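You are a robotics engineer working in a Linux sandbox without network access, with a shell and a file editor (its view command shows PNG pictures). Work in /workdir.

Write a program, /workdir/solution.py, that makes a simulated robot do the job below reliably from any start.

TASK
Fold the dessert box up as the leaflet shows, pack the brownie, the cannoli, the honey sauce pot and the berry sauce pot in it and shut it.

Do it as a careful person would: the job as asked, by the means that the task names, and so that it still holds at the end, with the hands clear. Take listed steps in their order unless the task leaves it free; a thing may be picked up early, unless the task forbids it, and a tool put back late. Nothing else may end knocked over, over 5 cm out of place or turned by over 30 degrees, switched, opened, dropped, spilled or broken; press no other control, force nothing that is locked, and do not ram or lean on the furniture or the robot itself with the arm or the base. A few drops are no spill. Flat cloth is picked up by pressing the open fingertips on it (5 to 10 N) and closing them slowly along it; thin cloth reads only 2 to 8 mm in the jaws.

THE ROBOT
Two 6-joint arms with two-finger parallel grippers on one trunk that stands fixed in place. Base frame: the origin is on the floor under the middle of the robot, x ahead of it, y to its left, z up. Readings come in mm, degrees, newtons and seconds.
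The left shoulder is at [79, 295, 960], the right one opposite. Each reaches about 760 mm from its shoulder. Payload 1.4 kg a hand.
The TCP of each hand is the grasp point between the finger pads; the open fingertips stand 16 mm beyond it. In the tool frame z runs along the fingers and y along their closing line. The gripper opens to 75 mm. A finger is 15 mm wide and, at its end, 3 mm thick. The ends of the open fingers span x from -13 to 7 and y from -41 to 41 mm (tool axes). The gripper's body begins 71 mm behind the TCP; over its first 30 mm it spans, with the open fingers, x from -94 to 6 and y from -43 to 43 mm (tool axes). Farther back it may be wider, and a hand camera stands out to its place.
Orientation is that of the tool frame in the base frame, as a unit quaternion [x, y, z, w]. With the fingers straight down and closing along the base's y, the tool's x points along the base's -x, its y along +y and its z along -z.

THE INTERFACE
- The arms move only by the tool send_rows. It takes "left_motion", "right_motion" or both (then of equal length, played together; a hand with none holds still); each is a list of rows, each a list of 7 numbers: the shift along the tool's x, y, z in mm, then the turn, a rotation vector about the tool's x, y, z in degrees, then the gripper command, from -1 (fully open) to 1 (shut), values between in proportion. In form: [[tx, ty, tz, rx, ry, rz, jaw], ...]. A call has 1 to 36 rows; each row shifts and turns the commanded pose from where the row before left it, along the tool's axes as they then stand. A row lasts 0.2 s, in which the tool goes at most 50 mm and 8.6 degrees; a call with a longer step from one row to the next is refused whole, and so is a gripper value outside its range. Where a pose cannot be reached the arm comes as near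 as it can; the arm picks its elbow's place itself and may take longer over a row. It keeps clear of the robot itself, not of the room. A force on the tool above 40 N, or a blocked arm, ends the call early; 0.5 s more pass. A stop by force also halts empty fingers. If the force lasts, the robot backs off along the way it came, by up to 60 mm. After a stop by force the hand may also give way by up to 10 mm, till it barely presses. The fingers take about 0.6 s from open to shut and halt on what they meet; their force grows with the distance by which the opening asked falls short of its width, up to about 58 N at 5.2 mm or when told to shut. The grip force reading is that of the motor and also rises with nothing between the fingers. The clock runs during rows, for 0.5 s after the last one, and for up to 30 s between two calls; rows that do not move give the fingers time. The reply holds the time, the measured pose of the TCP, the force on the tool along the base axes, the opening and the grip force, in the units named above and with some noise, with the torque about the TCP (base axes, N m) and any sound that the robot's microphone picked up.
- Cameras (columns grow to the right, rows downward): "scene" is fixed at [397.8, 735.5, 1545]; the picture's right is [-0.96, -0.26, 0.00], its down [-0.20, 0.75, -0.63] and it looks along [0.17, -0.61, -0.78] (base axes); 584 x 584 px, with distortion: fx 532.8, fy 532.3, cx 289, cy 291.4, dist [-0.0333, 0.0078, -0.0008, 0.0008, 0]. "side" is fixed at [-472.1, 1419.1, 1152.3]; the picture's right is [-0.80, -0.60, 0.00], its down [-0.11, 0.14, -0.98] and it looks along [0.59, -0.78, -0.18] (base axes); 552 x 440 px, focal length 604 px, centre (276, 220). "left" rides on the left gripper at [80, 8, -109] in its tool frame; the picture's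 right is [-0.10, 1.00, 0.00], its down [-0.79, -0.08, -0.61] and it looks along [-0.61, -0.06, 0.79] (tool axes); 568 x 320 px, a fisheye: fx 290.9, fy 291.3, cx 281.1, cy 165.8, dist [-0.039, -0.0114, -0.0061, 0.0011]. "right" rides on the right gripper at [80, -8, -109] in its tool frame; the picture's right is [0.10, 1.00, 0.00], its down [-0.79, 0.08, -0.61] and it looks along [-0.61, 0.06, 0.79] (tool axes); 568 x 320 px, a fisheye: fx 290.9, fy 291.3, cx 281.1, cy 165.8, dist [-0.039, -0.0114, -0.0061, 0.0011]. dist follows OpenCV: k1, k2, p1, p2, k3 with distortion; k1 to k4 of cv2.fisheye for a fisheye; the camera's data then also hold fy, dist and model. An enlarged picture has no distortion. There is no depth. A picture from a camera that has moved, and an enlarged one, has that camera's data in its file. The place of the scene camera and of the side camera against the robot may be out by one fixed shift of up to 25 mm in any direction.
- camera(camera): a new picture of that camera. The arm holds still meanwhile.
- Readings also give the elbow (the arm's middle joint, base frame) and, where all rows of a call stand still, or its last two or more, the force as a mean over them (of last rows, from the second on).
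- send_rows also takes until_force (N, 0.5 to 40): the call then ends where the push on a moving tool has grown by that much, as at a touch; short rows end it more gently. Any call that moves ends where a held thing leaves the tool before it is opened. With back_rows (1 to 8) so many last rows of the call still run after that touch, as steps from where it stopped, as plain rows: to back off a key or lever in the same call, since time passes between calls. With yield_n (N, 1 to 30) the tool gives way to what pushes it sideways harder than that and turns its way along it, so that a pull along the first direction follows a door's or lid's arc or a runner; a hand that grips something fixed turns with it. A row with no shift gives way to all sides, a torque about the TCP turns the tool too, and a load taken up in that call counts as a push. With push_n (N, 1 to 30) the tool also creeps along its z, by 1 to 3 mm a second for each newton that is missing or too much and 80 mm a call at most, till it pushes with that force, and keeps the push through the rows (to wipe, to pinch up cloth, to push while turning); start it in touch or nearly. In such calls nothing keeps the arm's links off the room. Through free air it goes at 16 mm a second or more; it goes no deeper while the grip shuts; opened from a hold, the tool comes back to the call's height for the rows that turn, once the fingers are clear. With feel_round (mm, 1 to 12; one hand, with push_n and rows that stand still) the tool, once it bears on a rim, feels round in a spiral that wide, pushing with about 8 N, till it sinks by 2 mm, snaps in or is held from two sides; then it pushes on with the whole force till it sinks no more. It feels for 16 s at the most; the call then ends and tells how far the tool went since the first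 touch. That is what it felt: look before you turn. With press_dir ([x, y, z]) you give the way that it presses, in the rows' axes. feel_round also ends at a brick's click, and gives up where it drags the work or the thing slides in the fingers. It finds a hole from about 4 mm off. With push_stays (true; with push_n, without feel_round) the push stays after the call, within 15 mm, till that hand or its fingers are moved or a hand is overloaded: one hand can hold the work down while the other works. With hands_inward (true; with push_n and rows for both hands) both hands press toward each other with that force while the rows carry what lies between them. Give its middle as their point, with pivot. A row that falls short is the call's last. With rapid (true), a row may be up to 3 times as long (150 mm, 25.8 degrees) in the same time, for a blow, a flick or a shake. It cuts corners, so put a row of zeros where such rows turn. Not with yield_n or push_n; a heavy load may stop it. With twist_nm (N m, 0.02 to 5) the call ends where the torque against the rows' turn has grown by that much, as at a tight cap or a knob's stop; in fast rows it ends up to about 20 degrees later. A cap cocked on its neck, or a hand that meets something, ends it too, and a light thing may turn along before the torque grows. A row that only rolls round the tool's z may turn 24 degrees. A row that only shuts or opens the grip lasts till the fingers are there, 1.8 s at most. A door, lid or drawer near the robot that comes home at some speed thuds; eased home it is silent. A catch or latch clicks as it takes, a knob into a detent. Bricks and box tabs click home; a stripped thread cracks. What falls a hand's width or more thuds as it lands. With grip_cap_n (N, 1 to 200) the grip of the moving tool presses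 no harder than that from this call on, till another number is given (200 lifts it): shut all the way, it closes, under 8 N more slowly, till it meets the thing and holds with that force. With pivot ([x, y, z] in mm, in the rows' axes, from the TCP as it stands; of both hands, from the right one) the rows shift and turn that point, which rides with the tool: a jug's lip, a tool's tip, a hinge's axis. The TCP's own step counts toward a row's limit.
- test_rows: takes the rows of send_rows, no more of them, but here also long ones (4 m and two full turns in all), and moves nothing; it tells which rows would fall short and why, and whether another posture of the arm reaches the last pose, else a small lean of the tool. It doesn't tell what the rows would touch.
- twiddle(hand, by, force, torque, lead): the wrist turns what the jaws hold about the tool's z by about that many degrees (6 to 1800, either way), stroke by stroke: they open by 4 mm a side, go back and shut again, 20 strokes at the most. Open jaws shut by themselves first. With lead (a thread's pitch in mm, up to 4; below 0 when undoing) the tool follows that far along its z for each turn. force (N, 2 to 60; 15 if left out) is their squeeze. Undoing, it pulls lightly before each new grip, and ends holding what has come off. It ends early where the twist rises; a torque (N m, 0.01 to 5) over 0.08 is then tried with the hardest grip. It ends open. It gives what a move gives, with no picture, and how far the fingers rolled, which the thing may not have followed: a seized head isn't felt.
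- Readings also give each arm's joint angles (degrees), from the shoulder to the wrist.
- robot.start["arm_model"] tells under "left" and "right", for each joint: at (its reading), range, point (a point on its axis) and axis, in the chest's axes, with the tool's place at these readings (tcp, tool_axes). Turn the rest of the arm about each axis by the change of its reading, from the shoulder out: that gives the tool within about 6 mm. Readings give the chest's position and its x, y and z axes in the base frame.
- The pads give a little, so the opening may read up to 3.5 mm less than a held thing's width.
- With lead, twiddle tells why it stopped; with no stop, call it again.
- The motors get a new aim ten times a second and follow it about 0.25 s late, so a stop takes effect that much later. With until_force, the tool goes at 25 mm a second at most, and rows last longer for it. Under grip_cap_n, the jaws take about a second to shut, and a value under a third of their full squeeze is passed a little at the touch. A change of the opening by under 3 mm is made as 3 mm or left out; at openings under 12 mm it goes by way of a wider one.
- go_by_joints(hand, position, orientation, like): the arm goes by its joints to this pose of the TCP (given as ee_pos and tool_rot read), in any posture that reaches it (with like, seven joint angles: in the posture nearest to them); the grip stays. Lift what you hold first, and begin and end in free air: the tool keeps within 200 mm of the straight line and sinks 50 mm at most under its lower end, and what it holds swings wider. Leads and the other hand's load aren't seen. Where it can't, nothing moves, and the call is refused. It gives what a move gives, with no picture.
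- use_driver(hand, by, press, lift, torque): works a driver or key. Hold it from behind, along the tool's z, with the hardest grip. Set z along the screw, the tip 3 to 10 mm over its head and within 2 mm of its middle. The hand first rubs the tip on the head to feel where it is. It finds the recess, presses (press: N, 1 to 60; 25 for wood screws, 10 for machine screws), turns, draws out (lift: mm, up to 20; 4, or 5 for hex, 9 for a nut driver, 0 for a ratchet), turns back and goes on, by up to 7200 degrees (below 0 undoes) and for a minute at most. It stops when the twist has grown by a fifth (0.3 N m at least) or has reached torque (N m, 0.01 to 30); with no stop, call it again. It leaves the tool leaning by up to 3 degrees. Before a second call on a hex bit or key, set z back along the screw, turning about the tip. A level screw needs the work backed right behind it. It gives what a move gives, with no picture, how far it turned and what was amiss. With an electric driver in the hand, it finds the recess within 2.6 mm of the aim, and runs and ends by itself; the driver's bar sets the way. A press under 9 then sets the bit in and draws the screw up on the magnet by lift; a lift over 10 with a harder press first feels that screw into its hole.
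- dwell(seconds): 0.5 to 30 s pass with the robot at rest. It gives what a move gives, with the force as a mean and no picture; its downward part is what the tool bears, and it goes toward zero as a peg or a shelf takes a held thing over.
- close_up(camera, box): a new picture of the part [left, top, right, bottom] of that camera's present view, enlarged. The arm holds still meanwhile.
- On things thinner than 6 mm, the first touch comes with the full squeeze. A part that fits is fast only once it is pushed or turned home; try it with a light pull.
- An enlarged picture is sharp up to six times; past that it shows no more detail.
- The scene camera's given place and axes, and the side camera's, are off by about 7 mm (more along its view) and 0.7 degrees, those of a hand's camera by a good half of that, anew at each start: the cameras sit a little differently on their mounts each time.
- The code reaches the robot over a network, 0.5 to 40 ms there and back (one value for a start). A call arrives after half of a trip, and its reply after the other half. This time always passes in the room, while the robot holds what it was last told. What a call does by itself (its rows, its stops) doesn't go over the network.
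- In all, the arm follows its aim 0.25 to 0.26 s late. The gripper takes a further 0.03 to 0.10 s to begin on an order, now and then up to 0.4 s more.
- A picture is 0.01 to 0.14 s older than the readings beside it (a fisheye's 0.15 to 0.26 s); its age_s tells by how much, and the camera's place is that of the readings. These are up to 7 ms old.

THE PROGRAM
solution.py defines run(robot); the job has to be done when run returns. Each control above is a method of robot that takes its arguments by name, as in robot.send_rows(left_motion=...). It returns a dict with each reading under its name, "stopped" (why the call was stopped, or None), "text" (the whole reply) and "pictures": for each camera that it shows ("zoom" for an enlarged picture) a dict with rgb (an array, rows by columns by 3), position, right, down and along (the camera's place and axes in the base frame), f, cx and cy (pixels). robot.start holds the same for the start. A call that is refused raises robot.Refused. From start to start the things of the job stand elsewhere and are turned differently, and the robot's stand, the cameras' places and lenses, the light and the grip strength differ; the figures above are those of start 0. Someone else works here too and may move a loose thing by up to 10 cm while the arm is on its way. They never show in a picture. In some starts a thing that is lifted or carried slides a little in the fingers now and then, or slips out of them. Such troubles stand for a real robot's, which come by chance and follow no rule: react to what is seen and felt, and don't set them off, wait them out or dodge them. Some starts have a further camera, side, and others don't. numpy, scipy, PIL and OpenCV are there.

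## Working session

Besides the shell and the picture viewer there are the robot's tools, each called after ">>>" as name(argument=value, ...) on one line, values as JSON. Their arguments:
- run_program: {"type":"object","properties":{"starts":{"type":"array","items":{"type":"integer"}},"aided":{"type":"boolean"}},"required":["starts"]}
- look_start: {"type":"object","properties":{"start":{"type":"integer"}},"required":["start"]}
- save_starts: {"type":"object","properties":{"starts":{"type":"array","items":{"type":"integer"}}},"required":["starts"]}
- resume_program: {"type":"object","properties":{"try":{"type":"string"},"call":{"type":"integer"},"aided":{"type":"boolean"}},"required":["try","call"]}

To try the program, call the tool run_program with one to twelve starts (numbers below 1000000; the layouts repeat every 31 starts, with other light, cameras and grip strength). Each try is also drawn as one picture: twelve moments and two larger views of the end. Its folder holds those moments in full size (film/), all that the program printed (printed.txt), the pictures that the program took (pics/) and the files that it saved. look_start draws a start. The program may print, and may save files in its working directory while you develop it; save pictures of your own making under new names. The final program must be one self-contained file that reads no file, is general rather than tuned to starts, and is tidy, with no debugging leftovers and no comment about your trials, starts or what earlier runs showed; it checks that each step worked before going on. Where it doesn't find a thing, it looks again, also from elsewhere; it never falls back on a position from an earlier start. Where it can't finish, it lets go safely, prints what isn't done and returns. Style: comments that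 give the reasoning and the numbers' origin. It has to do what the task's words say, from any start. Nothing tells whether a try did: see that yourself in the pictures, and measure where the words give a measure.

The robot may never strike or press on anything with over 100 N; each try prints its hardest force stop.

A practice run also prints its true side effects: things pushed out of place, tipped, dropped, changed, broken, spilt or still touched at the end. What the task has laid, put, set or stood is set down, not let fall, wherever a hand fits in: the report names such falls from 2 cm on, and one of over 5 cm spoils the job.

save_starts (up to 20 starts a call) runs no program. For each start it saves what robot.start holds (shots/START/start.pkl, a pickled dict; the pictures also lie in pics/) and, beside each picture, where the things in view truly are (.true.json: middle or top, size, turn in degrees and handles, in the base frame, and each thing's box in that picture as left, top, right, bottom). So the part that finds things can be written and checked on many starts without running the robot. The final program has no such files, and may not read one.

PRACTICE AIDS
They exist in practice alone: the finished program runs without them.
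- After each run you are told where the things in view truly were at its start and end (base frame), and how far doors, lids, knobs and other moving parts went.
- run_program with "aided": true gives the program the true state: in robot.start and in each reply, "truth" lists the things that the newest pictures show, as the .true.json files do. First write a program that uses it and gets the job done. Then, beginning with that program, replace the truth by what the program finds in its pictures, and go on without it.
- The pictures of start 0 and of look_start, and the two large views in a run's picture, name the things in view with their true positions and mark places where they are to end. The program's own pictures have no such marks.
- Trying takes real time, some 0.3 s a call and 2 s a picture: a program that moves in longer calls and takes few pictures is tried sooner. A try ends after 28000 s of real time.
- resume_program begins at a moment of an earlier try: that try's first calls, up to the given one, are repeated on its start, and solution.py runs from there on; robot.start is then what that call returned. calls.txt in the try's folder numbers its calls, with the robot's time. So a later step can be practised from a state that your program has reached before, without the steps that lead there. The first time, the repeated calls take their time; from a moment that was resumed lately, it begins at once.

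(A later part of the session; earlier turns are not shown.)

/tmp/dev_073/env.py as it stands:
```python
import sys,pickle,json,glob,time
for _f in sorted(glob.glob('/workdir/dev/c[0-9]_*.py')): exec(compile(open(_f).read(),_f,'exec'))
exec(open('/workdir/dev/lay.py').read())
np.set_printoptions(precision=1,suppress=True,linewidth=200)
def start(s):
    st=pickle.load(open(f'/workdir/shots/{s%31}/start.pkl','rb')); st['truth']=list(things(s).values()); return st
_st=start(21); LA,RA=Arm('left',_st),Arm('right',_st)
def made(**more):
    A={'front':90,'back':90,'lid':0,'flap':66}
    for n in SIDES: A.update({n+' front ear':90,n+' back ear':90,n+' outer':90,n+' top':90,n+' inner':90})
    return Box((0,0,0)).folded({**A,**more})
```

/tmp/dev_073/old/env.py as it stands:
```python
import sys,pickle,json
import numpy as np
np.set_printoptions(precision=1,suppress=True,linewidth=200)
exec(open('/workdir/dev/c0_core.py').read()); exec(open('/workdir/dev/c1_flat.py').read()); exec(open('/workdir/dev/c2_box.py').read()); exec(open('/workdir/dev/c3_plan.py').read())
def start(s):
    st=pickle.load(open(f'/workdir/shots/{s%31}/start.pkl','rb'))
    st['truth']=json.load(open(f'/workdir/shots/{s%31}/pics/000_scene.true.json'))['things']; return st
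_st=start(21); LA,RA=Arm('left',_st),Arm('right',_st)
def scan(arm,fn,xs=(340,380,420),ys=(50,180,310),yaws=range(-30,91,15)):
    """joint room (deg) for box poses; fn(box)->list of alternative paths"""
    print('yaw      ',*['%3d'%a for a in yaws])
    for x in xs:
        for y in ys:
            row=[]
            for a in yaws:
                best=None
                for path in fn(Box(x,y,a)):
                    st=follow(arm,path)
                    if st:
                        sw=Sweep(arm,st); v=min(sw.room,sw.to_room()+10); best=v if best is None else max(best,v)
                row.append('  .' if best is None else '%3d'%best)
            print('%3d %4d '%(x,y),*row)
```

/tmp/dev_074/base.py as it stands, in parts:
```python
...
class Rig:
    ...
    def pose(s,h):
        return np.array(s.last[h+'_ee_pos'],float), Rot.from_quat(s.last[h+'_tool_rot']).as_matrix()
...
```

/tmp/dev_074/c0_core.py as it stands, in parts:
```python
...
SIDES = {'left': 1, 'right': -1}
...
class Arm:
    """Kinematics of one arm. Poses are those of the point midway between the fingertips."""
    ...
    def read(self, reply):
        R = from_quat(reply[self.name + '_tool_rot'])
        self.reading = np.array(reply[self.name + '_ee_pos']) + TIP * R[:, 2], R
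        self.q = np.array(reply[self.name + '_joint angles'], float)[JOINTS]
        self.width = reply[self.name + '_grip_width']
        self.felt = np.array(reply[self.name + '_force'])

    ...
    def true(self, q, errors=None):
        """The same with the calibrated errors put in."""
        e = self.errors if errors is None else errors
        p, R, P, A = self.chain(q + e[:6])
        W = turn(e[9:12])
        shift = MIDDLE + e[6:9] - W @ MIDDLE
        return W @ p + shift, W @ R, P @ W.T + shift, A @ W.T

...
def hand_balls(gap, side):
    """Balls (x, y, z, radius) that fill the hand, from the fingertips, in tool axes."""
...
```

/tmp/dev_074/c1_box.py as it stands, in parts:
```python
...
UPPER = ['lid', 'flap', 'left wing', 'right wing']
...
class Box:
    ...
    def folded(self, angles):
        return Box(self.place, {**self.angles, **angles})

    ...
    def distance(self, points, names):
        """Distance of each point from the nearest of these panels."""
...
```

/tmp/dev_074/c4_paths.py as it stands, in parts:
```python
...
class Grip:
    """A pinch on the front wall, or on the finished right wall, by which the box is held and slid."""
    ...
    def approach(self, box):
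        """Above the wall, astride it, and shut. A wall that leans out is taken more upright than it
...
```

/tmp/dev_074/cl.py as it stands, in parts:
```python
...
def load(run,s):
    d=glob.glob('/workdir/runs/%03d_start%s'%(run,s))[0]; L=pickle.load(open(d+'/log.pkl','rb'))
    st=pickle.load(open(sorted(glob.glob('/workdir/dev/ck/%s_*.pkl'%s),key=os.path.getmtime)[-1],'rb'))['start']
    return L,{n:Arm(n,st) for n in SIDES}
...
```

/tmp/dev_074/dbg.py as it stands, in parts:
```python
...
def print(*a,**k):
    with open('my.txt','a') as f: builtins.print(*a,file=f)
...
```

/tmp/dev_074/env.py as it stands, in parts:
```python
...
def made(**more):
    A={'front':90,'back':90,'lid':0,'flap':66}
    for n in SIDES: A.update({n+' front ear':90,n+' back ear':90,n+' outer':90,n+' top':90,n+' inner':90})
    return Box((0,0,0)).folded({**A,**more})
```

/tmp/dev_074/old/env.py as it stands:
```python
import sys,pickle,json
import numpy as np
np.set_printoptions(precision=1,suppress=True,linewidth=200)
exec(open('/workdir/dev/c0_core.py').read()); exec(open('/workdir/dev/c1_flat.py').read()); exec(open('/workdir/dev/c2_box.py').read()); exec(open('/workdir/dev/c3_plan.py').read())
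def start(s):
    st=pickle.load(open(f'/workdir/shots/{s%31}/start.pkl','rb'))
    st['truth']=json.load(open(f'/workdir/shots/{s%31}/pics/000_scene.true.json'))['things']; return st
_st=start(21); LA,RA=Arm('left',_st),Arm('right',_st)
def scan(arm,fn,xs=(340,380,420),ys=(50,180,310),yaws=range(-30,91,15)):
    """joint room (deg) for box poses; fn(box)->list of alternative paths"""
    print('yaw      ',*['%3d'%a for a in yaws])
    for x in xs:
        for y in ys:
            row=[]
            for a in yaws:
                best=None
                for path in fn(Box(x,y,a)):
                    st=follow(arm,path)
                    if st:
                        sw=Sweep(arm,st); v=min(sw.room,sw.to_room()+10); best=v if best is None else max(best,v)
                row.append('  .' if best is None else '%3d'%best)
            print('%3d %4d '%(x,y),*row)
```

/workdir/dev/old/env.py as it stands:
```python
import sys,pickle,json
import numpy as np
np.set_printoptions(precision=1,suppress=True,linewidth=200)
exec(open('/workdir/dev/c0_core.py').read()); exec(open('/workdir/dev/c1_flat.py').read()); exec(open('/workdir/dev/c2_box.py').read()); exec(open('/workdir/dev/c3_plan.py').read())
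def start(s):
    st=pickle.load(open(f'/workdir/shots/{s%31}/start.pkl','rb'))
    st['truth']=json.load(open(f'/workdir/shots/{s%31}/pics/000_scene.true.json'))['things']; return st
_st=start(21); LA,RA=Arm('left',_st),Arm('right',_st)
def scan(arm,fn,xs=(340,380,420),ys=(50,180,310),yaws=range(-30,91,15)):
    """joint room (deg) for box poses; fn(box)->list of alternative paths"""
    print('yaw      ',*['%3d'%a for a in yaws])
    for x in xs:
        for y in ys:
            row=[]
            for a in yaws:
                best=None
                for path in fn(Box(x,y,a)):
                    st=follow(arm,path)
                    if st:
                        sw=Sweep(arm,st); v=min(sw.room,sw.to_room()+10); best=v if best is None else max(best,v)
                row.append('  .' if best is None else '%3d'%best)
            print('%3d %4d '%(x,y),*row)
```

```bash
cd /workdir; cat dev/c1_box.py dev/c4_wares.py; cat dev/fake.py; cat dev/env.py; cat mk.sh
```

```text
# ---------------------------------------------------------------- the box

# Box frame: origin on the table under the middle of the floor, x towards the lid, y to the left.
# All measures of the blank are taken from enlarged pictures of it.

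def mirrored(half):
    return half + [(x, -y) for x, y in half[::-1]]


# Each panel: its parent, a point of its crease, the way it lies from there, its outline when flat.
PANELS = {'floor': (None, None, None, mirrored([(-64, 103), (64, 103)])),
          'front': ('floor', (-64, 0), -X, mirrored([(-129.5, 100), (-64, 100)])),
          'back': ('floor', (64, 0), X, mirrored([(64, 100), (128, 100)])),
          'lid': ('back', (128, 0), X, mirrored([(128, 92.5), (254, 92.5)])),
          'flap': ('lid', (254, 0), X, mirrored([(254, 88), (292, 88), (308, 81.3), (314.8, 65.3)]))}
for name, s in SIDES.items():
    ear = [(68, 100), (70.3, 160.8), (112.4, 160.8), (126.5, 135.6), (127.7, 100)]
    for key, parent, crease, outline in (
            ('front ear', 'front', 100, [(-x, y) for x, y in ear]), ('back ear', 'back', 100, ear),
            ('outer', 'floor', 103, [(-66, 103), (-66, 168), (66, 168), (66, 103)]),
            ('top', name + ' outer', 168, [(-62, 168), (-62, 175), (62, 175), (62, 168)]),
            ('inner', name + ' top', 175, [(-61.4, 175), (-59.4, 239.4), (59.4, 239.4), (61.4, 175)]),
            ('wing', 'lid', 92, [(133, 92), (139.6, 111.9), (151.5, 125.7), (185.1, 148), (226.7, 148), (249, 92)])):
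        PANELS[name + ' ' + key] = parent, (0, s * crease), s * Y, [(x, s * y) for x, y in outline]
UPPER = ['lid', 'flap', 'left wing', 'right wing']


def edge_points(line, step):
    """Evenly spread points along a line of corners, and the direction to the left of it at each."""
    points, normals = [], []
    for a, b in zip(np.array(line[:-1], float), np.array(line[1:], float)):
        n, t = max(1, int(np.linalg.norm(b - a) / step)), unit(b - a)
        points += [(*a + (b - a) * (i + 0.5) / n, CARD / 2) for i in range(n)]
        normals += [(-t[1], t[0], 0)] * n
    return np.array(points), np.array(normals)


EDGES = {name: edge_points(outline + outline[:1], 10) for name, (*_, outline) in PANELS.items()}


class Box:
    """The box: its place on the table and the angle of each crease (0 flat, 90 folded)."""

    def __init__(self, place, angles=None):
        self.place = np.array(place, float)     # x, y, yaw
        self.p, self.R = np.array([*place[:2], TABLE]), rot(Z, place[2])
        self.angles = dict(angles or dict.fromkeys(PANELS, 0.0))
        self.frames = {'floor': (self.R, self.p)}

    def __call__(self, points):
        return np.asarray(points, float) @ self.R.T + self.p

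    def local(self, points):
        return (np.asarray(points, float) - self.p) @ self.R

    def at(self, place):
        return Box(place, self.angles)

    def folded(self, angles):
        return Box(self.place, {**self.angles, **angles})

    def frame(self, name):
        """Turn and shift that take a point of the flat blank to its place on this panel."""
        if name not in self.frames:
            parent, crease, outward, _ = PANELS[name]
            R, t = self.frame(parent)
            crease, fold = np.array([*crease, CARD / 2]), rot(cross(outward, Z), self.angles[name])
            self.frames[name] = R @ fold, t + R @ (crease - fold @ crease)
        return self.frames[name]

    def outline(self):
        """The corners of all panels and points between them."""
        return np.vstack([self.on(name, EDGES[name][0]) for name in PANELS])

    def on(self, name, point):
        R, t = self.frame(name)
        return np.asarray(point, float) @ R.T + t

    def pose(self, point, R, gap, finger=None, force=(0, 0, 0), jaw=None):
        """A step of a path, from the box frame: the point is that of the fingertip that lies
        towards `finger` (else the middle), which presses with `force`."""
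        point, force = np.asarray(point, float), np.asarray(force, float)
        offset = np.zeros(3) if finger is None else R[:, 1] * np.sign(R[:, 1] @ finger) * gap / 2
        return (self(point - offset), self.R @ R, gap if jaw is None else jaw,
                np.r_[self.R @ force, self.R @ cross(offset, force)])

    def tip(self, arm, finger=None):
        """Where that fingertip is read to be, in the box frame."""
        p, R = arm.pose()
        side = 0 if finger is None else np.sign(R[:, 1] @ self.R @ finger)
        return self.local(p + side * R[:, 1] * arm.width / 2)

    def distance(self, points, names):
        """Distance of each point from the nearest of these panels."""
        best = np.full(len(points), np.inf)
        for name in names:
            R, t = self.frame(name)
            flat, a = (points - t) @ R, np.array(PANELS[name][3], float)
            edge, to = np.roll(a, -1, 0) - a, flat[:, None, :2] - a
            along = np.clip((to * edge).sum(2) / (edge * edge).sum(1), 0, 1)
            beside = np.linalg.norm(to - along[..., None] * edge, axis=2).min(1)
            side = edge[:, 0] * to[..., 1] - edge[:, 1] * to[..., 0]
            beside[(side >= 0).all(1) | (side <= 0).all(1)] = 0
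            best = np.minimum(best, np.hypot(beside, flat[:, 2] - CARD / 2) - CARD / 2)
        return best


# ---------------------------------------------------------------- the things to pack

BOARD = 12      # height of the board that the things stand on
# Length, width and height; the jaws' gap and squeeze (soft food dents from 7 N); the place in the box,
# clear of where the wings and the tuck flap come down; and the likeness that other things do not reach.
Ware = namedtuple('Ware', 'length width height gap squeeze slot likeness')
WARES = {'brownie': Ware(50, 46, 20, 70, 4, (30, 36), 0.45),
         'cannoli': Ware(86, 27, 22, 46, 4, (32, -36), 0.62),
         'honey sauce pot': Ware(44, 44, 21, 70, 6, (-29, 35), 0.72),
         'berry sauce pot': Ware(44, 44, 21, 70, 6, (-29, -35), 0.6)}


def ware_balls(name, foot, heading):
    ware = WARES[name]
    half = (ware.length - ware.width) / 2 * rot(Z, heading)[:, 0]
    return np.array([(*foot + 11 * Z + k * half, ware.width / 2) for k in (-1, 0, 1)])


def clasp(foot, heading, tilt, lean, gap):
    """The fingers on both sides of a thing, their tips 5 to 8 mm above what it stands on. They
    are tilted towards `heading`, across which they close, and lean to the left of it."""
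    R = rot(Z, heading) @ rot(X, lean) @ leaning(0, tilt)
    return foot + (11.5 if lean else 13) * Z + 6.5 * R[:, 2], R, gap, NO_FORCE


def pack_path(box, name, tilt, gap):
    """In over the front wall and down to the thing's place. The hand's body is 100 mm deep, so it
    is tilted to stay off the lid. The cannoli comes down midway between the brownie and the wall."""
    x, y = WARES[name].slot
    if name == 'cannoli':
        way = [(0, y - 5, 74), (22, y - 5, 34), (x, y - 5, 9), (x, y, 0)]
        return [clasp(box(np.add(p, CARD * Z)), box.place[2] + 90, tilt, -20, gap) for p in way]
    way = ([(-5, 74, 36), (20, 34, 36), (x, 9, 36), (x, 0, 36)] if x > 0 else
           [(x + 4, 74, 26), (x + 2, 40, 21), (x, 9, 17), (x, 0, 17)])
    return [clasp(box([x, y, CARD + z]), box.place[2], tilt, 0, gap) for x, z, tilt in way]


def ramp(value, low, high):
    return np.clip((value - low) / (high - low), 0, 1)


def ware_colours(name, colour, parting):
    """How well each spot of a map suits this thing (0 to 1), and how well the ground round it: the
    brown board or the table. Colours count against the board's, which takes out the camera's cast.
    The pots' lids may glare nearly white; the brownie differs from the board only by its sugar."""
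    level = np.log(colour + 5, dtype=np.float32)
    warm = parting - tint(colour)
    board = (warm > 0.4) & (warm < 1.3) & (np.abs(level @ [0.5, -1, 0.5] - 0.03) < 0.13) & (colour[..., 1] > 25)
    around = cv2.blur(np.dstack([level, np.ones_like(level[..., 0])]) * board[..., None], (81, 81))
    red, green, blue = np.moveaxis(level - around[..., :3] / (around[..., 3:] + 1e-6), -1, 0)
    purple = (red + blue) / 2 - green
    if name == 'brownie':
        grain = np.sqrt(np.abs(cv2.cornerMinEigenVal(cv2.GaussianBlur(colour[..., 1], (0, 0), 0.8), 5)))
        suits = ramp(grain / np.percentile(np.r_[grain[board], 99], 35), 1.8, 3.5) * ramp(warm, 0.15, 0.3) * ramp(-np.abs(purple), -0.2, -0.1)
        suits *= ramp(-green, -0.6, -0.4) * ramp(green, -0.9, -0.6) * ramp(blue - green, -0.2, -0.08)
    elif name == 'berry sauce pot':
        suits = ramp(purple, -0.06, 0) * ramp(-warm, -0.45, -0.3) * np.maximum(ramp(green, 0.2, 0.4), ramp(purple, 0.1, 0.2))
    else:
        suits = np.maximum(ramp(green, 0.2, 0.4) * ramp(warm, 0.15, 0.3), ramp(green - blue, 0.12, 0.3)) * ramp(-purple, -0.08, 0)
    return np.float32(suits), np.float32((board | sort_colours(colour, parting)[0]) * (1 - suits))


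def find_ware(view, parting, name, middle, reach, headings=range(0, 180, 10)):
    """Where within reach of a point the thing's top is best filled by its looks and has bare ground
    round it. Gives how well (0 to 1), its foot, and the heading of its long side."""
    ware, cell, best = WARES[name], 1 if reach < 20 else 2, (0, None, None)
    rise = ware.height / 2 if name == 'cannoli' else ware.height
    line = np.arange(-reach - 60, reach + 61, cell)
    grid = np.stack(np.broadcast_arrays(middle[0] + line[:, None], middle[1] + line, TABLE + BOARD + rise), -1)
    suits, ground = ware_colours(name, from_above(view, grid), parting)
    slant = (view.p - middle)[:2] / (view.p[2] - grid[0, 0, 2])        # the foot shows shifted towards the camera

    def filled(points):
        shape = np.zeros((2 * (70 // cell) + 1,) * 2, np.uint8)
        return cv2.fillConvexPoly(shape, cv2.convexHull(np.int32((points[:, ::-1] / cell + 70 // cell) * 16)), 1, shift=4)
    for heading in [0] if 'pot' in name else headings:
        if 'pot' in name:
            top = ware.width / 2 * np.array([(cos(a), sin(a)) for a in range(0, 360, 15)])
        else:
            top = np.array(list(product((-0.5, 0.5), repeat=2))) * (ware.length, ware.width) @ rot(Z, heading)[:2, :2].T
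        whole = filled(np.vstack([top, 0.9 * top + (2 * rise - ware.height + 3) * slant]))
        ring = cv2.dilate(whole, cv2.getStructuringElement(cv2.MORPH_ELLIPSE, (16 // cell + 1,) * 2)) - whole
        inner = slice(60 // cell, -60 // cell)
        fit = np.prod([cv2.filter2D(v, -1, np.float32(k / k.sum()))[inner, inner] for v, k in ((suits, filled(top)), (ground, ring))], 0)
        if fit.max() > best[0]:
            best = fit.max(), grid[inner, inner].reshape(-1, 3)[fit.argmax()] - rise * Z, heading
    score, foot, heading = best
    if score and cell > 1:
        return find_ware(view, parting, name, foot, 10, heading + np.arange(-10, 11, 2))
    if score:       # a thing that has slipped may stand on the table itself
        circle = foot + 40 * np.array([(cos(a), sin(a), 0) for a in range(0, 360, 15)])
        if sort_colours(from_above(view, circle[None]), parting)[0].mean() > 0.6:
            foot = foot - BOARD * np.r_[slant, 1]
    return score, foot, heading
"""Ideal kinematic stand-in: fake.py [v] starts... ; catches reach and planning errors."""
exec(open('/workdir/dev/env.py').read())
from scipy.spatial.transform import Rotation as Rot
import traceback,os
V='v' in sys.argv
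STIFF_REAL=STIFF
class R:
    class Refused(Exception): pass
    def __init__(s,st): s.start=st; s.a={h:Arm(h,st) for h in SIDES}; s.r=dict(st); s.r['text']='time_s'; s.r['stopped']=None; s.n=0
    def send_rows(s,**k):
        s.r=dict(s.r); s.n+=1; s.r['text']=''; fr=sys._getframe(); names=[]
        while fr: names.append(fr.f_code.co_name); fr=fr.f_back
        where=[n for n in names if n not in('send_rows','send','move','swing','push')][:2]
        for h,a in s.a.items():
            rows=k.get(h+'_motion')
            if not rows: continue
            p=np.array(s.r[h+'_ee_pos']); Q=from_quat(s.r[h+'_tool_rot']); n=len(rows); assert n<=36
            for w in rows:
                assert np.linalg.norm(w[:3])<=50 and np.linalg.norm(w[3:6])<=8.6
                p=p+Q@w[:3]; Q=Q@turn(w[3:6]); q=a.solve(p+16*Q[:,2],Q,a.q)
                if q is None: print('  FAKE unreachable',h,where)
                else: a.q=q
                if where[0]=='travel':
                    sw=Sweep(a,[(a.q,20,NO_FORCE)]); J=s.job; d=(sw.to_box(J.box),sw.to_room(J.table),sw.to_arm(resting(J.other(getattr(J,h))))+10)
                    if min(d)<0 and s.warn!=s.n: s.warn=s.n; print('  FAKE travel',h,where,np.round(d))
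            s.r[h+'_ee_pos']=list(p); s.r[h+'_tool_rot']=list(Rot.from_matrix(Q).as_quat()); s.r[h+'_joint angles']=list(np.insert(a.q,2,0)); w=(1-rows[-1][6])*37.5
            if w<1:
                if where[0]=='take': w=2.2 if sys._getframe(3).f_locals['grip'].wall=='front' else 9
                elif where[0]=='curl': w=[55,55,3,3,3][min(4,sys._getframe(3).f_locals.get('count',0))]
                elif 'pack' in names and 'arrange' not in names and h=='right': w=WARES[[f for f in traceback.walk_stack(None) if f[0].f_code.co_name=='pack'][0][0].f_locals['name']].width
                elif "roll_side" in names and "arrange" not in names and not (s.job.grip and s.job.grip.arm.name==h): w=9
                elif s.job.grip and s.job.grip.arm.name==h or 'raise_back' in names or 'raise_front' in names: w=2.2
            s.r[h+'_grip_width']=w
            if "roll_side" in names and k.get("grip_cap_n")==8: s.r['text']='click click'
        s.r['time_s']+=0.2*n+0.5; return s.r
    warn=0
    def go_by_joints(s,**k): return s.r
    def dwell(s,seconds): s.r['time_s']+=seconds; return s.r
Arm.missing=lambda s:np.zeros(3)
Arm.pose=lambda s:s.true(s.goal)[:2]
EDGE=[340,190,240,190,240,240,240,290,190,190,190,290,290,290,340,190,290,340,240,240,290,240,340,240,190,240,290,240,290,290,240]
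def fake_table(s,box):
    st=start(s); T=things(s); vs=[View(st['pictures'][c]) for c in ('scene','left','right')]; vs=[v for v in vs if fit_camera(v,box)]
    blue=np.any([sort_colours(from_above(v),v.parting)[0] for v in vs],0)
    c,h,br=[np.array(T[k]['centre'][:2]) for k in('cannoli','honey sauce pot','brownie')]; yaw=T['cannoli']['yaw']; u=np.array([-sin(yaw),cos(yaw)]); u*=np.sign(u@(h-c)); mid=c+u*112
    x,y=GRID[...,0],GRID[...,1]; d=GRID[...,:2]-mid; board=(np.abs(d@u)<154)&(np.abs(d@[u[1],-u[0]])<74); e=EDGE[s%31]
    blue=(blue|((x<e+390)&(y>mid[1]-100)&(y<box.p[1]+330))|((x<e+330)&(y>-300))|((x<e+490)&(y>mid[1]+150)&(y<box.p[1]+200)))&~board&(x>=e)
    return Table(blue,box)
class FJ(Job):
    def look_round(s):
        t=things(s.no)['dessert box']; s.box=Box((*t['centre'][:2],t['yaw']+90)); s.move({a:[parked(a)] for a in s.arms},240); s.table=fake_table(s.no,s.box); s.mounts={'scene':0}
    def sense(s,creases=(),stay=False):
        if s.box.angles['back']>92 and 'back' not in creases: s.expect({'back':88})
    def look(s,arm): return None
    def enlarged(s,*a): return 1
    def spot(s,name,*a):
        t=things(s.no)[name]; s.wares[name]=np.array([*t['centre'][:2],752.]),t['yaw']; s.mounts={'scene':0}; return True
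    def site(s,liked,rate):
        t=time.time(); sc={}
        def r(b):
            v=rate(b); sc[tuple(b.place)]=v[0]
            if V: print('   ',b.place,round(max(v[0],-99)),round(s.table.room_for(b)),'%.1fs'%(time.time()-t))
            return v
        out=Job.site(s,liked,r); v=sc[tuple(out[0])]; room=s.table.room_for(s.box.at(out[0]))
        if V or v<2 or room<10 or np.abs(out[0]-s.box.place).max()>1: s.log.append('%s(%d,%d,%d):%.0f/%.0f n%d'%(s.stepname,*out[0],v,room,len(sc)))
        return out
    def best(s,plan):
        if plan.score<0: s.log.append('[%s %.0f]'%(sys._getframe(1).f_code.co_name,plan.score))
        return Job.best(s,plan)
    def take(s,g): s.log.append(g.arm.name[0].upper()); Job.take(s,g)
    def carry(s,w):
        m=min(map(s.table.room_for,w))
        if m<2: s.log.append('{route %.0f}'%m)
        Job.carry(s,w)
def go(no):
    r=R(start(no)); r.job=j=FJ(r); j.no=no; j.log=[]; t=time.time()
    for name,step in j.steps():
        j.stepname=''.join(w[0] for w in name.split() if w!='the')
        if V: print(name,flush=True)
        try: step()
        except Failed as e: j.log.append('FAILED %s: %s'%(name,e)); break
    j.finish(); import resource; print(no,'%ds %dcpu %dMB'%(r.r['time_s'],time.time()-t,resource.getrusage(0).ru_maxrss/1024),*j.log,flush=True)
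if __name__=='__main__':
    for a in sys.argv[1:]:
        if a!='v': go(int(a))
import os,sys,pickle,json,glob,time
for _f in sorted(glob.glob('/workdir/dev/c[0-9]_*.py')): exec(compile(open(_f).read(),_f,'exec'))
exec(open('/workdir/dev/lay.py').read())
np.set_printoptions(precision=1,suppress=True,linewidth=200)
def start(s):
    st=pickle.load(open(f'/workdir/shots/{s%31}/start.pkl','rb')); st['truth']=list(things(s).values()); return st
_st=start(21); LA,RA=Arm('left',_st),Arm('right',_st)
def made(**more):
    A={'front':90,'back':90,'lid':0,'flap':66}
    for n in SIDES: A.update({n+' front ear':90,n+' back ear':90,n+' outer':90,n+' top':90,n+' inner':90})
    return Box((0,0,0)).folded({**A,**more})
#!/bin/bash
# mk.sh [extra files]: development build;  mk.sh final: the clean program
cd /workdir/dev
if [ "$1" = final ]; then cat c[0-9]_*.py > ../solution.py; else cat c[0-9]_*.py dbg.py "$@" > ../solution.py; fi
python3 -m py_compile ../solution.py
```

```bash
cd /workdir; sed -n 215,326p dev/c6_job.py; cat dev/dbg.py; cat dev/edit.py
```

```text
        """Curl the front wall up till the jaws pinch it; it stays at about 46 degrees."""
        thumbs = [(-60, y, CARD) for y in (55, 35, -40)]
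        plans = {arm: self.plan_stroke(arm, self.box, -X, thumbs, (38, 34, 31)) for arm in self.arms}
        arm = max(self.arms, key=lambda arm: plans[arm].score + 3 * arm.side)
        thumb, _, (side, along) = option = self.best(plans[arm])
        self.curl(arm, -X, option, (13, 14, 20, 20, 20, 24, 24), 10)
        if not 1 < arm.width < 10:
            raise Failed('the front wall has not come up')
        self.grip = Grip(arm, 'front', side, -along, thumb[1], 4)
        self.box = self.grip.locate(self.box).folded({'front': 90})
        self.move({arm: [self.grip.pose(self.box, 90, 6)]}, 60, wait=2, grip_cap_n=40)

    def plan_flap(self, box):
        return self.plan_stroke(self.left, box, X, [(246, 40, CARD), (246, 10, CARD)], [48])

    def plan_back(self, box):
        """Plans of the left hand for swinging and bending the back wall, and of the right for holding."""
        towards = azimuth(box([20, -190, 0]) - self.right.points[0]) - box.place[2]
        options = [(i + tilt / 20 + abs(aside) / 35, (point, towards + aside, tilt, roll))
                   for i, point in enumerate([(20, -190), (20, -215), (45, -205), (-15, -185)])
                   for tilt, aside in [*product((15, 28), (0, -35, 35)), (40, 0), (50, 0)] for roll in (0, -45, 45, -90, 90)]
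        hold = partial(self.choose, self.right, options, partial(hold_path, box), panels=UPPER + ['back'],
                       boxes=[box.folded({'back': a, 'flap': 65}) for a in range(80, 161, 16)])
        roughly = follow(self.right, hold_path(box, ((20, -200), towards, 35, 0)))
        beside = roughly and Sweep(self.right, roughly)
        leans = (0, -10, 10, -20, 20, -30)
        swing = self.choose(self.left, [(abs(a) / 10, (k, a)) for k in (1, -1) for a in leans],
                            lambda o: sum(swing_parts(box, o), [])[1::2], beside)
        over = self.choose(self.left, [(abs(a) / 10 + abs(t - 10) / 10, (k, a, t)) for k in (1, -1) for a in leans for t in (10, 0, 20)],
                           lambda o: ends(over_parts(box.folded({'back': 45}), o))[:-1], beside)
        work = together(swing, over)
        return work, hold(work.sweep) if work.score > -30 else work

    def arrange_for_back(self):
        def work(box, _):
            plans = [self.plan_flap(box)] if box.angles['flap'] < 50 else []
            if not plans or plans[0].score > -30:
                plans += self.plan_back(box)
            plan = min(plans, key=lambda plan: plan.score)
            return plan._replace(score=plan.score - max(372 - box.p[0], 0) / 1.5)      # a folded arm presses badly
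        self.arrange(FOR_BACK, work)

    def raise_flap(self):
        """The back wall has no free edge to take it by, so the tuck flap is creased now, as a handle."""
        self.arrange_for_back()
        arm = self.left
        at = self.curl(arm, X, self.best(self.plan_flap(self.box)), (13, 13, 14, 14, 16, 18), 22)
        self.dwell(3)
        self.move({arm: [at(48, arm.width, 21, 60), at(20, 60, 12), at(10, 60)]}, 100)
        p, R = arm.true(arm.goal)[:2]
        self.move({arm: [(p + 85 * Z, R, 70)]}, 150)
        self.expect({'flap': 66})

    def raise_back(self):
        """The right hand holds the blank down by its side flap; the left bends the back wall to 160."""
        self.arrange_for_back()
        left, right, box = *self.arms, self.box
        work, hold = self.plan_back(box)
        (swing, over), (above, press) = self.best(work), hold_path(box, self.best(hold))
        self.approach(right, above)
        self.move({right: [(press[0] + 14 * Z, press[1], 0)]}, 120)
        p = press[0] - 0.8 * (right.pose()[0] - press[0]) * [1, 1, 0]      # make up for what the soft joints missed
        self.move({right: [(p, press[1], 0), (p, *press[1:])]}, 50)
        if box.angles['back'] < 30:
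            above, around, pinch, up, down = swing_parts(box, swing)
            self.travel(left, above[0])
            self.move({left: around}, 100)
            self.move({left: pinch}, 60, wait=3, grip_cap_n=200)
            if not 1 < left.width < 7:
                raise Failed('the pinch has missed the tuck flap')
            self.move({left: up}, 150)
            self.dwell(3)
            self.move({left: down}, 170)
            self.let_go(left, 60, 75)
            self.expect({'back': 44, 'flap': 62})
            self.sense(['back', 'flap'])
        parts = over_parts(self.box, over)
        self.travel(left, parts[0][0])
        self.move({left: parts[1] + parts[2]}, 150)
        self.push(left, parts[3:9], 120, 19)
        self.dwell(6)       # sets it at about 88; beyond 90, its ears and the lid's wings get in the way
        self.move({left: parts[9]}, 150)
        self.let_go(right, 0, 60)
        self.expect({'back': 97, 'left back ear': -42, 'right back ear': -42})

    # ------------------------------------------------------------ the side walls

    def holder(self, arm):
        """The hand and the wall that hold the box while this arm works on its own side."""
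        return self.other(arm), 'front' if arm is self.right else 'right'

    def plan_ear(self, arm, wall, box, beside):
        if wall == 'front':
            options = [(abs(roll) / 30 + abs(last + 80) / 10, (-65, last, tilt, roll, roll + more))
                       for roll in (0, 30, -30, 60) for more in (30, 0) for tilt in (25, 35) for last in (-80, -60)]
        else:
            options = enumerate([(-80, -20, 50, 90, 90), (-80, -20, 58, 90, 60), (-80, -35, 58, 90, 90), (-80, -20, 50, 90, 60),
                                 (-80, 0, 50, 90, 30), (-65, -20, 50, 90, 60)])
        box = box.folded({'front': 85})
        return self.choose(arm, options, lambda o: ends(ear_parts(box, arm, wall, o))[:-2], beside, [box], UPPER + ['back'])

    def plan_sweep(self, arm, box, beside):
        options = [(abs(abs(a) - 10) / 10, (k, a)) for k in (1, -1) for a in (0, 10, -10, 20, -20, 30, -30)]

        def path(option):
            parts = sweep_parts(box, arm, option)
            return [parts[1][0]] + ends(parts)[:-1]
        return self.choose(arm, options, path, beside, [box.folded({'back': 88})], UPPER)

    def arrange_for_flap(self, arm, angle):
        def work(box, beside):
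            plans = [self.plan_sweep(arm, box, beside)]


# ================================================================ development harness
import pickle, os, time, glob, sys, traceback
np.set_printoptions(precision=1, suppress=True, linewidth=200)
SH={'front wall':'F','back wall':'B','right front ear':'rfe','left front ear':'lfe','right back ear':'rbe','left back ear':'lbe','right outer wall':'rO','left outer wall':'lO','right wall top':'rT','left wall top':'lT','right inner wall':'rI','left inner wall':'lI','lid':'lid','tuck flap':'tuck','right lid wing':'rw','left lid wing':'lw'}
LONG={'F':'front','B':'back','lid':'lid','tuck':'flap'}
for n in ('left','right'): LONG.update({n[0]+k:n+' '+v for k,v in dict(fe='front ear',be='back ear',O='outer',T='top',I='inner',w='wing').items()})
SHORT={v:k for k,v in LONG.items()}
import builtins
def print(*a,**k):
    with open('my.txt','a') as f: builtins.print(*a,file=f)
def startno(): return int(re.findall(r'start(\d+)',os.getcwd())[-1])
def pack_view(v):
    d={k:x for k,x in v.__dict__.items() if k not in('smooth','arm','rgb') and not k.startswith('_')}; d['png']=cv2.imencode('.png',v.rgb)[1]
    if hasattr(v,'arm'): d['name']=v.arm.name
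    return d
class Proxy:
    def __init__(s,robot): s.r=robot; s.n=0; s.start=robot.start; s.Refused=robot.Refused; s.things={}; s.angles={}; s.when={}; s.log=[]; s.t=robot.start.get('time_s',0); s.job=None; s.take(robot.start)
    def take(s,r):
        for t in r.get('truth',[]):
            s.things[t['name']]=t
            if 'now' in t and t['name'][12:] in SH: k=LONG[SH[t['name'][12:]]]; s.angles[k]=t['now']; s.when[k]=s.n
    def __getattr__(s,k):
        f=getattr(s.r,k)
        def g(**kw):
            s.n+=1; r=f(**kw); s.take(r); s.t=r.get('time_s',s.t)
            if 'left_ee_pos' in r and s.job:
                fr=sys._getframe(1); names=[]
                while fr: names.append((fr.f_code.co_name,fr.f_lineno)); fr=fr.f_back
                where=[n for n in names if n[0] not in('send','move','swing','push','dwell','settle')][:2]; b=s.things.get('dessert box',{})
                s.log.append(dict(n=s.n,t=s.t,where=where,angles=dict(s.angles),box=(*b.get('centre',()),b.get('yaw',0)+90,b.get('tilt')),believed=s.job.box and s.job.box.place,T=s.job.T,
                    wares={k:(*s.things[k]['centre'],s.things[k]['yaw'],s.things[k].get('tilt')) for k in WARES if k in s.things},
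                    r={k:v for k,v in r.items() if k not in('pictures','truth','text')},arms={a.name:(a.goal,a.force,a.gap,a.errors) for a in s.job.arms}))
                extra=[x for x in r['text'].split('\n') if x and not x.startswith(('left_','right_','chest','time_s','left joints','right joints','stops so far','truth'))]
                if extra: print('  !!',s.n,where[0][0],*[e[:110] for e in extra])
            return r
        return g
class Lab(Job):
    TRUTH=True; DATA=True; STOP=None
    def __init__(s,robot):
        s.no=startno(); px=Proxy(robot); s.index=0; s.T=np.zeros(3); s.count=0; s.aided='truth' in robot.start
        if px.t>0.01:
            fs=[f for f in sorted(glob.glob('/workdir/dev/ck/%d_*.pkl'%s.no),key=os.path.getmtime) if abs(float(f.split('_')[-1][:-4])-px.t)<0.3]
            ck=pickle.load(open(fs[-1],'rb')); cur=px.start; px.start=ck.pop('start'); Job.__init__(s,px); s.reply=cur; px.n=ck.pop('n'); px.angles={**ck.pop('true_angles'),**px.angles}
            for a in s.arms: a.__dict__.update(ck.pop(a.name)); a.read(cur)
            s.box=Box(*ck.pop('box')); s.table=Table.__new__(Table); s.table.__dict__.update(ck.pop('table')); g=ck.pop('grip')
            if g: s.grip=Grip.__new__(Grip); s.grip.__dict__.update(g); s.grip.arm=getattr(s,g['arm'])
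            s.__dict__.update(ck)
        else: Job.__init__(s,px)
        px.job=s
    def state(s):
        ck={k:v for k,v in s.__dict__.items() if k not in('robot','left','right','arms','reply','fixed','box','table','grip','aided','no') and not k.startswith('_')}
        ck.update(n=s.robot.n,true_angles=s.robot.angles,box=(s.box.place,s.box.angles),table=s.table and s.table.__dict__,grip=s.grip and {**s.grip.__dict__,'arm':s.grip.arm.name},**{a.name:dict(a.__dict__) for a in s.arms})
        return ck
    def mark(s):
        s.dwell(0.5); os.makedirs('/workdir/dev/ck',exist_ok=True)
        pickle.dump({**s.state(),'start':s.robot.start},open('/workdir/dev/ck/%d_%d_%.1f.pkl'%(s.no,s.index,s.robot.t),'wb')); pickle.dump(s.robot.log,open('log.pkl','wb'))
        return 'call %d t%.0f'%(s.robot.n,s.robot.t)
    def ours(s,xy,yaw): return (*(rot(Z,s.T[2])@(np.array([*xy[:2],TABLE])-MIDDLE)+MIDDLE)[:2]+s.T[:2],yaw+s.T[2])
    def true_box(s):
        b=s.robot.things['dessert box']; return Box(s.ours(b['centre'],b['yaw']+90),{**s.box.angles,**{k:v for k,v in s.robot.angles.items() if s.robot.when.get(k,-9)>=s._n0}})
    def true_ware(s,name):
        t=s.robot.things[name]; x,y,yaw=s.ours(t['centre'],t['yaw']); return np.array([x,y,t['foot_top_z'][0]]),yaw
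    def record(s,kind,views,**more):
        if not s.DATA: return
        st=s.state(); st.pop('table'); s.count+=1
        pickle.dump(dict(kind=kind,views=[pack_view(v) for v in views],state=st,things=dict(s.robot.things),age={k:s.robot.n-v for k,v in s.robot.when.items()},**more),open('see%03d.pkl'%s.count,'wb'))
    def look_round(s):
        t=time.process_time(); Job.look_round(s)
        if s.aided:
            b=s.robot.things['dessert box']; s.T=np.array([0,0,s.box.place[2]-b['yaw']-90.]); s.T[:2]=s.box.place[:2]-s.ours(b['centre'],0)[:2]
        print('found',s.box.place,'T',s.T,'edge',s.table.edge,list(s.mounts),'cpu %.0f'%(time.process_time()-t))
        cv2.imwrite('table.png',np.uint8(np.clip(s.table.field*2+100,0,255))[::-1,::-1])
    def survey(s,arm,postures,views):
        Job.survey(s,arm,postures,views)
        if len(views)>3: s.record('survey',views)
    def evidence(s,view): s._views.append(view); return Job.evidence(s,view)
    def sense(s,moved=(),stay=False):
        s._n0=s.robot.n; prior=s.box; s._views=[]; t=time.process_time(); fits=[]; g=globals(); real=g['fit_box']
        def spy(*a): out=real(*a); fits.append((a,out)); return out
        g['fit_box']=spy
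        try: Job.sense(s,moved,stay)
        finally: g['fit_box']=real
        (ev,_,_,loose,*wide),(_,leads)=fits[-1]; box=s.box; true=s.true_box() if s.aided else box; who=sys._getframe(1).f_code.co_name; fresh=lambda k:s.robot.when.get(k,-9)>=s.robot.n-len(s.mounts)
        s.box=prior; s.record('sense',[e.view for e in ev],creases=list(moved),loose=loose,true=(true.place,true.angles),got=(box.place,box.angles)); s.box=box
        def bend(b,k): return b.angles[k]+(b.angles[k.replace('inner','top')] if 'inner' in k else 0)
        show=[k for k in PANELS if k!='floor' and 'top' not in k and (k.replace('inner','outer') in moved or abs(bend(box,k)-bend(prior,k))>9 or fresh(k) and abs(bend(true,k)-bend(box,k))>9)]
        err=box.place-true.place; off=box.place-prior.place
        if who!='approach' or show or np.abs(err).max()>4 or np.abs(off).max()>6:
            print(' ',s.count,who,'(%d,%d,%d)'%tuple(box.place),'off(%d,%d,%d)'%tuple(off.round()),'ERR(%d,%d,%d)'%tuple(err.round()) if np.abs(err*[1,1,2]).max()>4 else '',
              *['%s=%.0f%s'%(SHORT[k],bend(box,k),'[%.0f%s]'%(bend(true,k),'?'*(not fresh(k))) if abs(bend(true,k)-bend(box,k))>6 else '') for k in show],
              'h%d'%(len(ev)-len(s.mounts))*(len(ev)>len(s.mounts)),'WIDE'*len(wide),'lead%.0f'%min(leads.values())*bool(min(leads.values())<5),*([s.mark()] if who=='attempt' else []))
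    def spot(s,name,view,middle,reach):
        res=[]; g=globals(); real=g['find_ware']
        def spy(*a): out=real(*a); res.append(out); return out
        g['find_ware']=spy
        try: ok=Job.spot(s,name,view,middle,reach)
        finally: g['find_ware']=real
        sc,foot,yaw=res[-1]; true=s.true_ware(name) if s.aided and name in s.robot.things else (foot,yaw); m=90 if name=='brownie' else 180
        if getattr(s,'_last',None) is not view: s._last=view; s.record('find',[view],name=name,true={k:s.true_ware(k) for k in WARES if s.aided and k in s.robot.things})
        print('   spot',s.count,name[:5],view.name,'%.2f'%sc,'' if ok else 'NO',foot is not None and (foot-true[0]).round(),'' if 'pot' in name or foot is None else round((yaw-true[1]+m/2)%m-m/2))
        return ok
    def site(s,liked,rate):
        sc={}
        def r(b): v=rate(b); sc[tuple(b.place)]=v[0]; return v
        out=Job.site(s,liked,r)
        if np.abs(out[0]-s.box.place).max()>1: print('  site (%d,%d,%d) %.0f/%.0f n%d'%(*out[0],sc[tuple(out[0])],s.table.room_for(s.box.at(out[0])),len(sc)))
        return out
    def best(s,plan):
        if plan.score<0: print('  [%s %.0f]'%(sys._getframe(1).f_code.co_name,plan.score))
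        return Job.best(s,plan)
def run(robot):
    job=LAB(robot); steps=list(job.steps())
    try:
        for job.index in range(job.index,len(steps)):
            name,step=steps[job.index]
            if job.STOP==name: return
            print('#',name,flush=True); step()
        print('DONE'); job.finish()
    except (Failed,robot.Refused) as why: print('STOPPED',why); job.finish()
    except Exception: print(traceback.format_exc()[-900:])
    finally: pickle.dump(job.robot.log,open('log.pkl','wb'))
LAB=Lab
import re
def sub(f,a,b,n=1):
    s=open('/workdir/dev/'+f).read(); assert s.count(a)>=1,(f,a); assert n!=1 or s.count(a)==1,(f,a,s.count(a)); open('/workdir/dev/'+f,'w').write(s.replace(a,b))
def between(f,a,b,new):
    s=open('/workdir/dev/'+f).read(); i=s.index(a); j=s.index(b,i); open('/workdir/dev/'+f,'w').write(s[:i]+new+s[j:])
```

```bash
cd /workdir; sed -n 95,149p dev/c2_flat.py; cat dev/my.sh dev/lg.py dev/strokes.py; ls runs | tail -20
```

```text
        found, across, ok = find_rim(view, points, normals, reach)

        def misses(x):
            pixels = view.project(points[ok], (p0 + x[:3], turn(x[3:]) @ R0))
            return np.r_[((pixels - found[ok]) * across[ok]).sum(1), x / np.repeat(doubt, 3)]
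        fit = least_squares(misses, x, loss='cauchy', f_scale=max(0.5, reach / 5))
        x = fit.x
        view.p, view.R = p0 + x[:3], turn(x[3:]) @ R0
    seen = ok.sum()
    ok[ok] = np.abs(fit.fun[:-6]) < 1
    if ok.sum() < max(40, 0.8 * seen):
        view.p, view.R = p0, R0
        return False
    view.rim = box.local(points[ok]), found[ok], across[ok]
    view.parting = np.median(tint(view.colours(found[ok] - 5 * across[ok])) + tint(view.colours(found[ok] + 5 * across[ok]))) / 2
    return True


def calibrate(arm, views, box):
    """Find the arm's errors from its pictures of the blank; returns what is left, in pixels."""
    def misses(errors):
        out = [errors / ERRORS]
        for view in views:
            points, found, across = view.rim
            miss = ((view.project(box(points), camera_place(view, errors)) - found) * across).sum(1)
            out.append(miss * np.sqrt(12 / len(miss)))     # play in the joints: a picture is worth 12 points
        return np.concatenate(out)
    fit = least_squares(misses, arm.errors, x_scale=ERRORS)
    arm.errors = fit.x
    return np.sqrt((fit.fun[len(ERRORS):] ** 2).sum() / 12 / len(views))


class Table:
    """Where the table is bare, and where its near edge runs."""

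    def __init__(self, blue, box):
        blue = cv2.morphologyEx(blue.astype(np.uint8), cv2.MORPH_OPEN, np.ones((3, 3), np.uint8))
        near = np.abs(GRID[0, :, 1] - box.p[1]) < 450
        self.edge = np.percentile(GRID[blue[:, near & blue.any(0)].argmax(0), 0, 0], 25)
        free = blue | cv2.dilate(covered(box), np.ones((5, 5), np.uint8)) | (GRID[..., 0] < self.edge + 12)
        # Specks that are too small to be things are glare.
        taken = cv2.morphologyEx(1 - free.astype(np.uint8), cv2.MORPH_OPEN, np.ones((5, 5), np.uint8))
        self.field = CELL * (cv2.distanceTransform(1 - taken, cv2.DIST_L2, 5) - cv2.distanceTransform(taken, cv2.DIST_L2, 5))

    def clearance(self, points):
        """Distance of points from the other things. These count as high as the board (14) at their
        rim, and as the board with its load (38) from 15 mm farther in."""
        beside = map_coordinates(self.field, ((points - GRID[0, 0])[:, :2] / CELL).T, order=1, mode='nearest')
        steps = [(beside + inset, points[:, 2] - TABLE - height) for inset, height in ((0, 14), (15, 38))]
        return np.min([np.where(up > 0, np.hypot(np.maximum(d, 0), up), d) for d, up in steps], 0)

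    def room_for(self, box):
        """Clearance of the box from the other things; its floor may jut 15 mm over the edge."""
        corners = box([(x, y, 0) for x, y in PANELS['floor'][3]])
        return min(self.clearance(box.outline()).min(), corners[:, 0].min() - self.edge + 35)
#!/bin/bash
# my.sh run start [from-heading]
f=/workdir/runs/$(printf %03d $1)_start$2/my.txt; echo "== $2"
sed -n "/^# ${3:-the}/,\$p" $f | sed 's/the commanded pose is now the.*//; s/(the readings are.*//; s/\[ */[/g; s/  */ /g; s/\. / /g; s/\.\]/]/g; s/off \[-\?[01] -\?[01] -\?[01]\] //; s/ until box//; s/stopped in row/row/' | grep -v '^trying again: row' | cut -c1-${W:-130} | uniq
"""lg.py run start first last [l|r|lr] [finger dir e.g. -x]: per-call log in the true box frame"""
exec(open('/workdir/dev/env.py').read())
d=glob.glob('/workdir/runs/%03d_start%s'%(int(sys.argv[1]),sys.argv[2]))[0]; L=pickle.load(open(d+'/log.pkl','rb')); a,b=int(sys.argv[3]),int(sys.argv[4]); hands=sys.argv[5] if len(sys.argv)>5 else 'lr'
fin={'-x':-X,'x':X,'y':Y,'-y':-Y}.get(sys.argv[6]) if len(sys.argv)>6 else None
SHORT={'front':'F','back':'B','lid':'lid','flap':'tk'}
for n in SIDES: SHORT.update({n+' '+v:n[0]+k for k,v in dict(fe='front ear',be='back ear',O='outer',T='top',I='inner',w='wing').items()})
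T=L[-1].get('T')
if T is None: T=np.array([float(v) for v in re.search(r'T \[(.*?)\]',open(d+'/printed.txt').read())[1].split()])
st=start(int(sys.argv[2])); sp=glob.glob('/workdir/dev/ck/%s_*.pkl'%sys.argv[2]); st=pickle.load(open(sp[0],'rb'))['start'] if sp else st
A={n:Arm(n,st) for n in SIDES}; prev={}; pb=None; I=lambda v:'('+','.join('%d'%round(x) for x in v)+')'
for e in L:
    if e['n']<a-1 or e['n']>b: continue
    t=e['box']; box=Box((*(rot(Z,T[2])@(np.array([*t[:2],TABLE])-MIDDLE)+MIDDLE)[:2]+T[:2],t[3]+T[2])); out='%d %.0f %s:%d '%(e['n'],e['t'],*e['where'][0])
    for n,arm in A.items():
        if n[0] not in hands: continue
        arm.goal,arm.force,arm.gap,arm.errors=e['arms'][n]; arm.read(e['r']); g=arm.true(arm.goal)
        out+='%s%s e%s/%d f%s F%s w%.0f '%(n[0].upper(),I(box.tip(arm,fin)),I((arm.pose()[0]-g[0])@box.R),np.linalg.norm(rotvec(arm.pose()[1]@g[1].T)),I(arm.force[:3]@box.R),I(arm.felt@box.R),arm.width)
    cur='box%s%s'%(I(box.place),' t%s'%t[4] if t[4] else '')
    if cur!=pb: out+=cur
    pb=cur; out+=''.join(' %s=%.0f'%(SHORT[k],v) for k,v in e['angles'].items() if abs(v-prev.get(k,v))>1.5)
    for k,v in e['angles'].items():
        if abs(v-prev.get(k,1e9))>1.5: prev[k]=v
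    if e['n']>=a: print(out)
"""strokes.py run...: first squeeze and roll of each curl"""
exec(open('/workdir/dev/env.py').read())
for run in sys.argv[1:]:
  for d in sorted(glob.glob('/workdir/runs/%03d_start*'%int(run))):
    s=int(d.split('start')[1])
    if not os.path.exists(d+'/log.pkl'): continue
    L=pickle.load(open(d+'/log.pkl','rb')); sp=glob.glob('/workdir/dev/ck/%s_*.pkl'%s); st=pickle.load(open(sp[0],'rb'))['start'] if sp else start(s)
    C=[e for e in L if e['where'][0][0]=='curl']
    if not C or not C[0]['box'][2:]: continue
    first=min(e['where'][0][1] for e in C); A={n:Arm(n,st) for n in SIDES}; seen=set()
    for i,e in enumerate(C):
        if e['where'][0][1]!=first+2 or len(C)<i+3: continue
        kind=e['where'][1][0]
        if kind in seen: continue
        seen.add(kind); n=max(SIDES,key=lambda n:np.abs(e['arms'][n][1]).sum()); arm=A[n]; out=-X if kind=='raise_front' else X; o='%3d %s %s '%(s,kind[6:9],n[0]); b0=None
        for f in C[i:i+3]:
            t=f['box']; T=f['T']; box=Box((*(rot(Z,T[2])@(np.array([*t[:2],TABLE])-MIDDLE)+MIDDLE)[:2]+T[:2],t[3]+T[2])); b0=b0 or box
            arm.goal,arm.force,arm.gap,arm.errors=f['arms'][n]; arm.read(f['r']); th=box.tip(arm,-out); fi=box.tip(arm,out)
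            o+='| th %4.0f z%3.0f fz%3.0f w%2.0f '%(abs(th[0])-(64 if out[0]<0 else 254),th[2],fi[2],arm.width)
        print(o,'ang %3.0f'%f['angles']['front' if out[0]<0 else 'flap'],'slid %3.0f'%(b0.local(box.p)[0]*-out[0]),'x%.0f'%b0.p[0],'room %.0f'%arm.room(arm.goal))
073_start71
073_start74
073_start76
073_start79
073_start81
073_start83
073_start85
073_start88
074_start100
074_start102
074_start115
074_start117
074_start118
074_start120
074_start121
074_start122
074_start123
074_start93
074_start98
074_start99
```

```bash
cd /workdir; export OMP_NUM_THREADS=1 OPENBLAS_NUM_THREADS=1; cat > /tmp/tk.py <<'E'
exec(open('/workdir/dev/env.py').read())
for d in sorted(glob.glob('/workdir/runs/074_start*')):
    s=int(d.split('start')[1]); L=pickle.load(open(d+'/log.pkl','rb')); sp=glob.glob('/workdir/dev/ck/%s_*.pkl'%s); st=pickle.load(open(sp[0],'rb'))['start']
    A={n:Arm(n,st) for n in SIDES}; C=[e for e in L if e['where'][0][0]=='take']; lines=sorted({e['where'][0][1] for e in C}); o='%d '%s
    for a,b in zip(C,C[1:]):
        if b['where'][0][1]==lines[0]+2 and a['where'][0][1]<b['where'][0][1]:
            n=[n for n in SIDES if b['arms'][n][2]==0 and a['arms'][n][2]>0][0]; arm=A[n]; arm.goal,arm.force,arm.gap,arm.errors=a['arms'][n]; arm.read(a['r'])
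            o+=' %s%.0f/w%.0f'%(n[0],np.linalg.norm(arm.pose()[0]-arm.true(arm.goal)[0]),b['r'][n+'_grip_width'])
    print(o)
b=made()
for a in (30,35,40,45):
    o='%d '%a
    for x in (-5,-10,-15,-20,-25):
        g=Grip(RA,'right',-1,a,x,33)
        def cl(box,names):
            return min((box.distance(hand_balls(s[2],-1)[:,:3]@s[1].T+s[0],names)-hand_balls(s[2],-1)[:,3]).min() for s in g.approach(box))
        o+=' x%d: %.0f/%.0f/%.0f'%(x,cl(b,['front']),cl(b.folded({'lid':8}),UPPER),cl(b,UPPER))
    print(o)
E
python3 /tmp/tk.py
```

```text
100  l2/w2 l2/w2 r3/w9 r1/w9 l36/w0 l4/w2 l24/w2 l25/w3 l18/w3 l31/w2 l24/w2
102  l2/w2 l2/w2 r4/w9 l3/w2 r2/w9 l2/w2 l19/w2Traceback (most recent call last):
  File "/tmp/tk.py", line 3, in <module>
    s=int(d.split('start')[1]); L=pickle.load(open(d+'/log.pkl','rb')); sp=glob.glob('/workdir/dev/ck/%s_*.pkl'%s); st=pickle.load(open(sp[0],'rb'))['start']
                                                                                                                                        ~~^^^
IndexError: list index out of range
```

```bash
cd /workdir; export OMP_NUM_THREADS=1 OPENBLAS_NUM_THREADS=1; sed -i "s/; st=pickle.load(open(sp\[0\],'rb'))\['start'\]/; st=pickle.load(open(sp[0],'rb'))['start'] if sp else start(s)/" /tmp/tk.py; python3 /tmp/tk.py
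```

```text
100  l2/w2 l2/w2 r3/w9 r1/w9 l36/w0 l4/w2 l24/w2 l25/w3 l18/w3 l31/w2 l24/w2
102  l2/w2 l2/w2 r4/w9 l3/w2 r2/w9 l2/w2 l19/w2
115 
117  l3/w2 r3/w2 l1/w2 r2/w9 l3/w2 r1/w9 l1/w2 l37/w0 l23/w3
118  l1/w2 l2/w2 l3/w2 r3/w9 l3/w2 r4/w9 l1/w2 l25/w2
120  r2/w2 r3/w2 l2/w2 r1/w9 r3/w9 l33/w1 r1/w0
121  l1/w2 l2/w2 l1/w2 r1/w9 l4/w2 r38/w0 r4/w0 r3/w0 r5/w9 l36/w2 l30/w2
122  l2/w2 l4/w2 r3/w9 r4/w0 r1/w0 r1/w0 r1/w9 l2/w2 l23/w3
123  l1/w2 l1/w2 l3/w2 r1/w9 l3/w2 r1/w9 l1/w2 l24/w2
93 
98  l0/w2 r2/w2 l2/w2 r2/w9
99  l0/w2 l2/w2 l2/w2 l2/w2 r2/w9 l2/w2 r39/w0 r4/w9
30  x-5: 27/-11/8 x-10: 23/-7/13 x-15: 18/-3/18 x-20: 13/1/21 x-25: 9/4/25
35  x-5: 21/1/21 x-10: 18/4/25 x-15: 14/7/29 x-20: 9/11/32 x-25: 4/15/35
40  x-5: 15/11/30 x-10: 12/15/32 x-15: 9/20/35 x-20: 5/22/38 x-25: 1/24/41
45  x-5: 9/21/36 x-10: 6/23/39 x-15: 4/25/42 x-20: 2/27/45 x-25: -3/30/49
```

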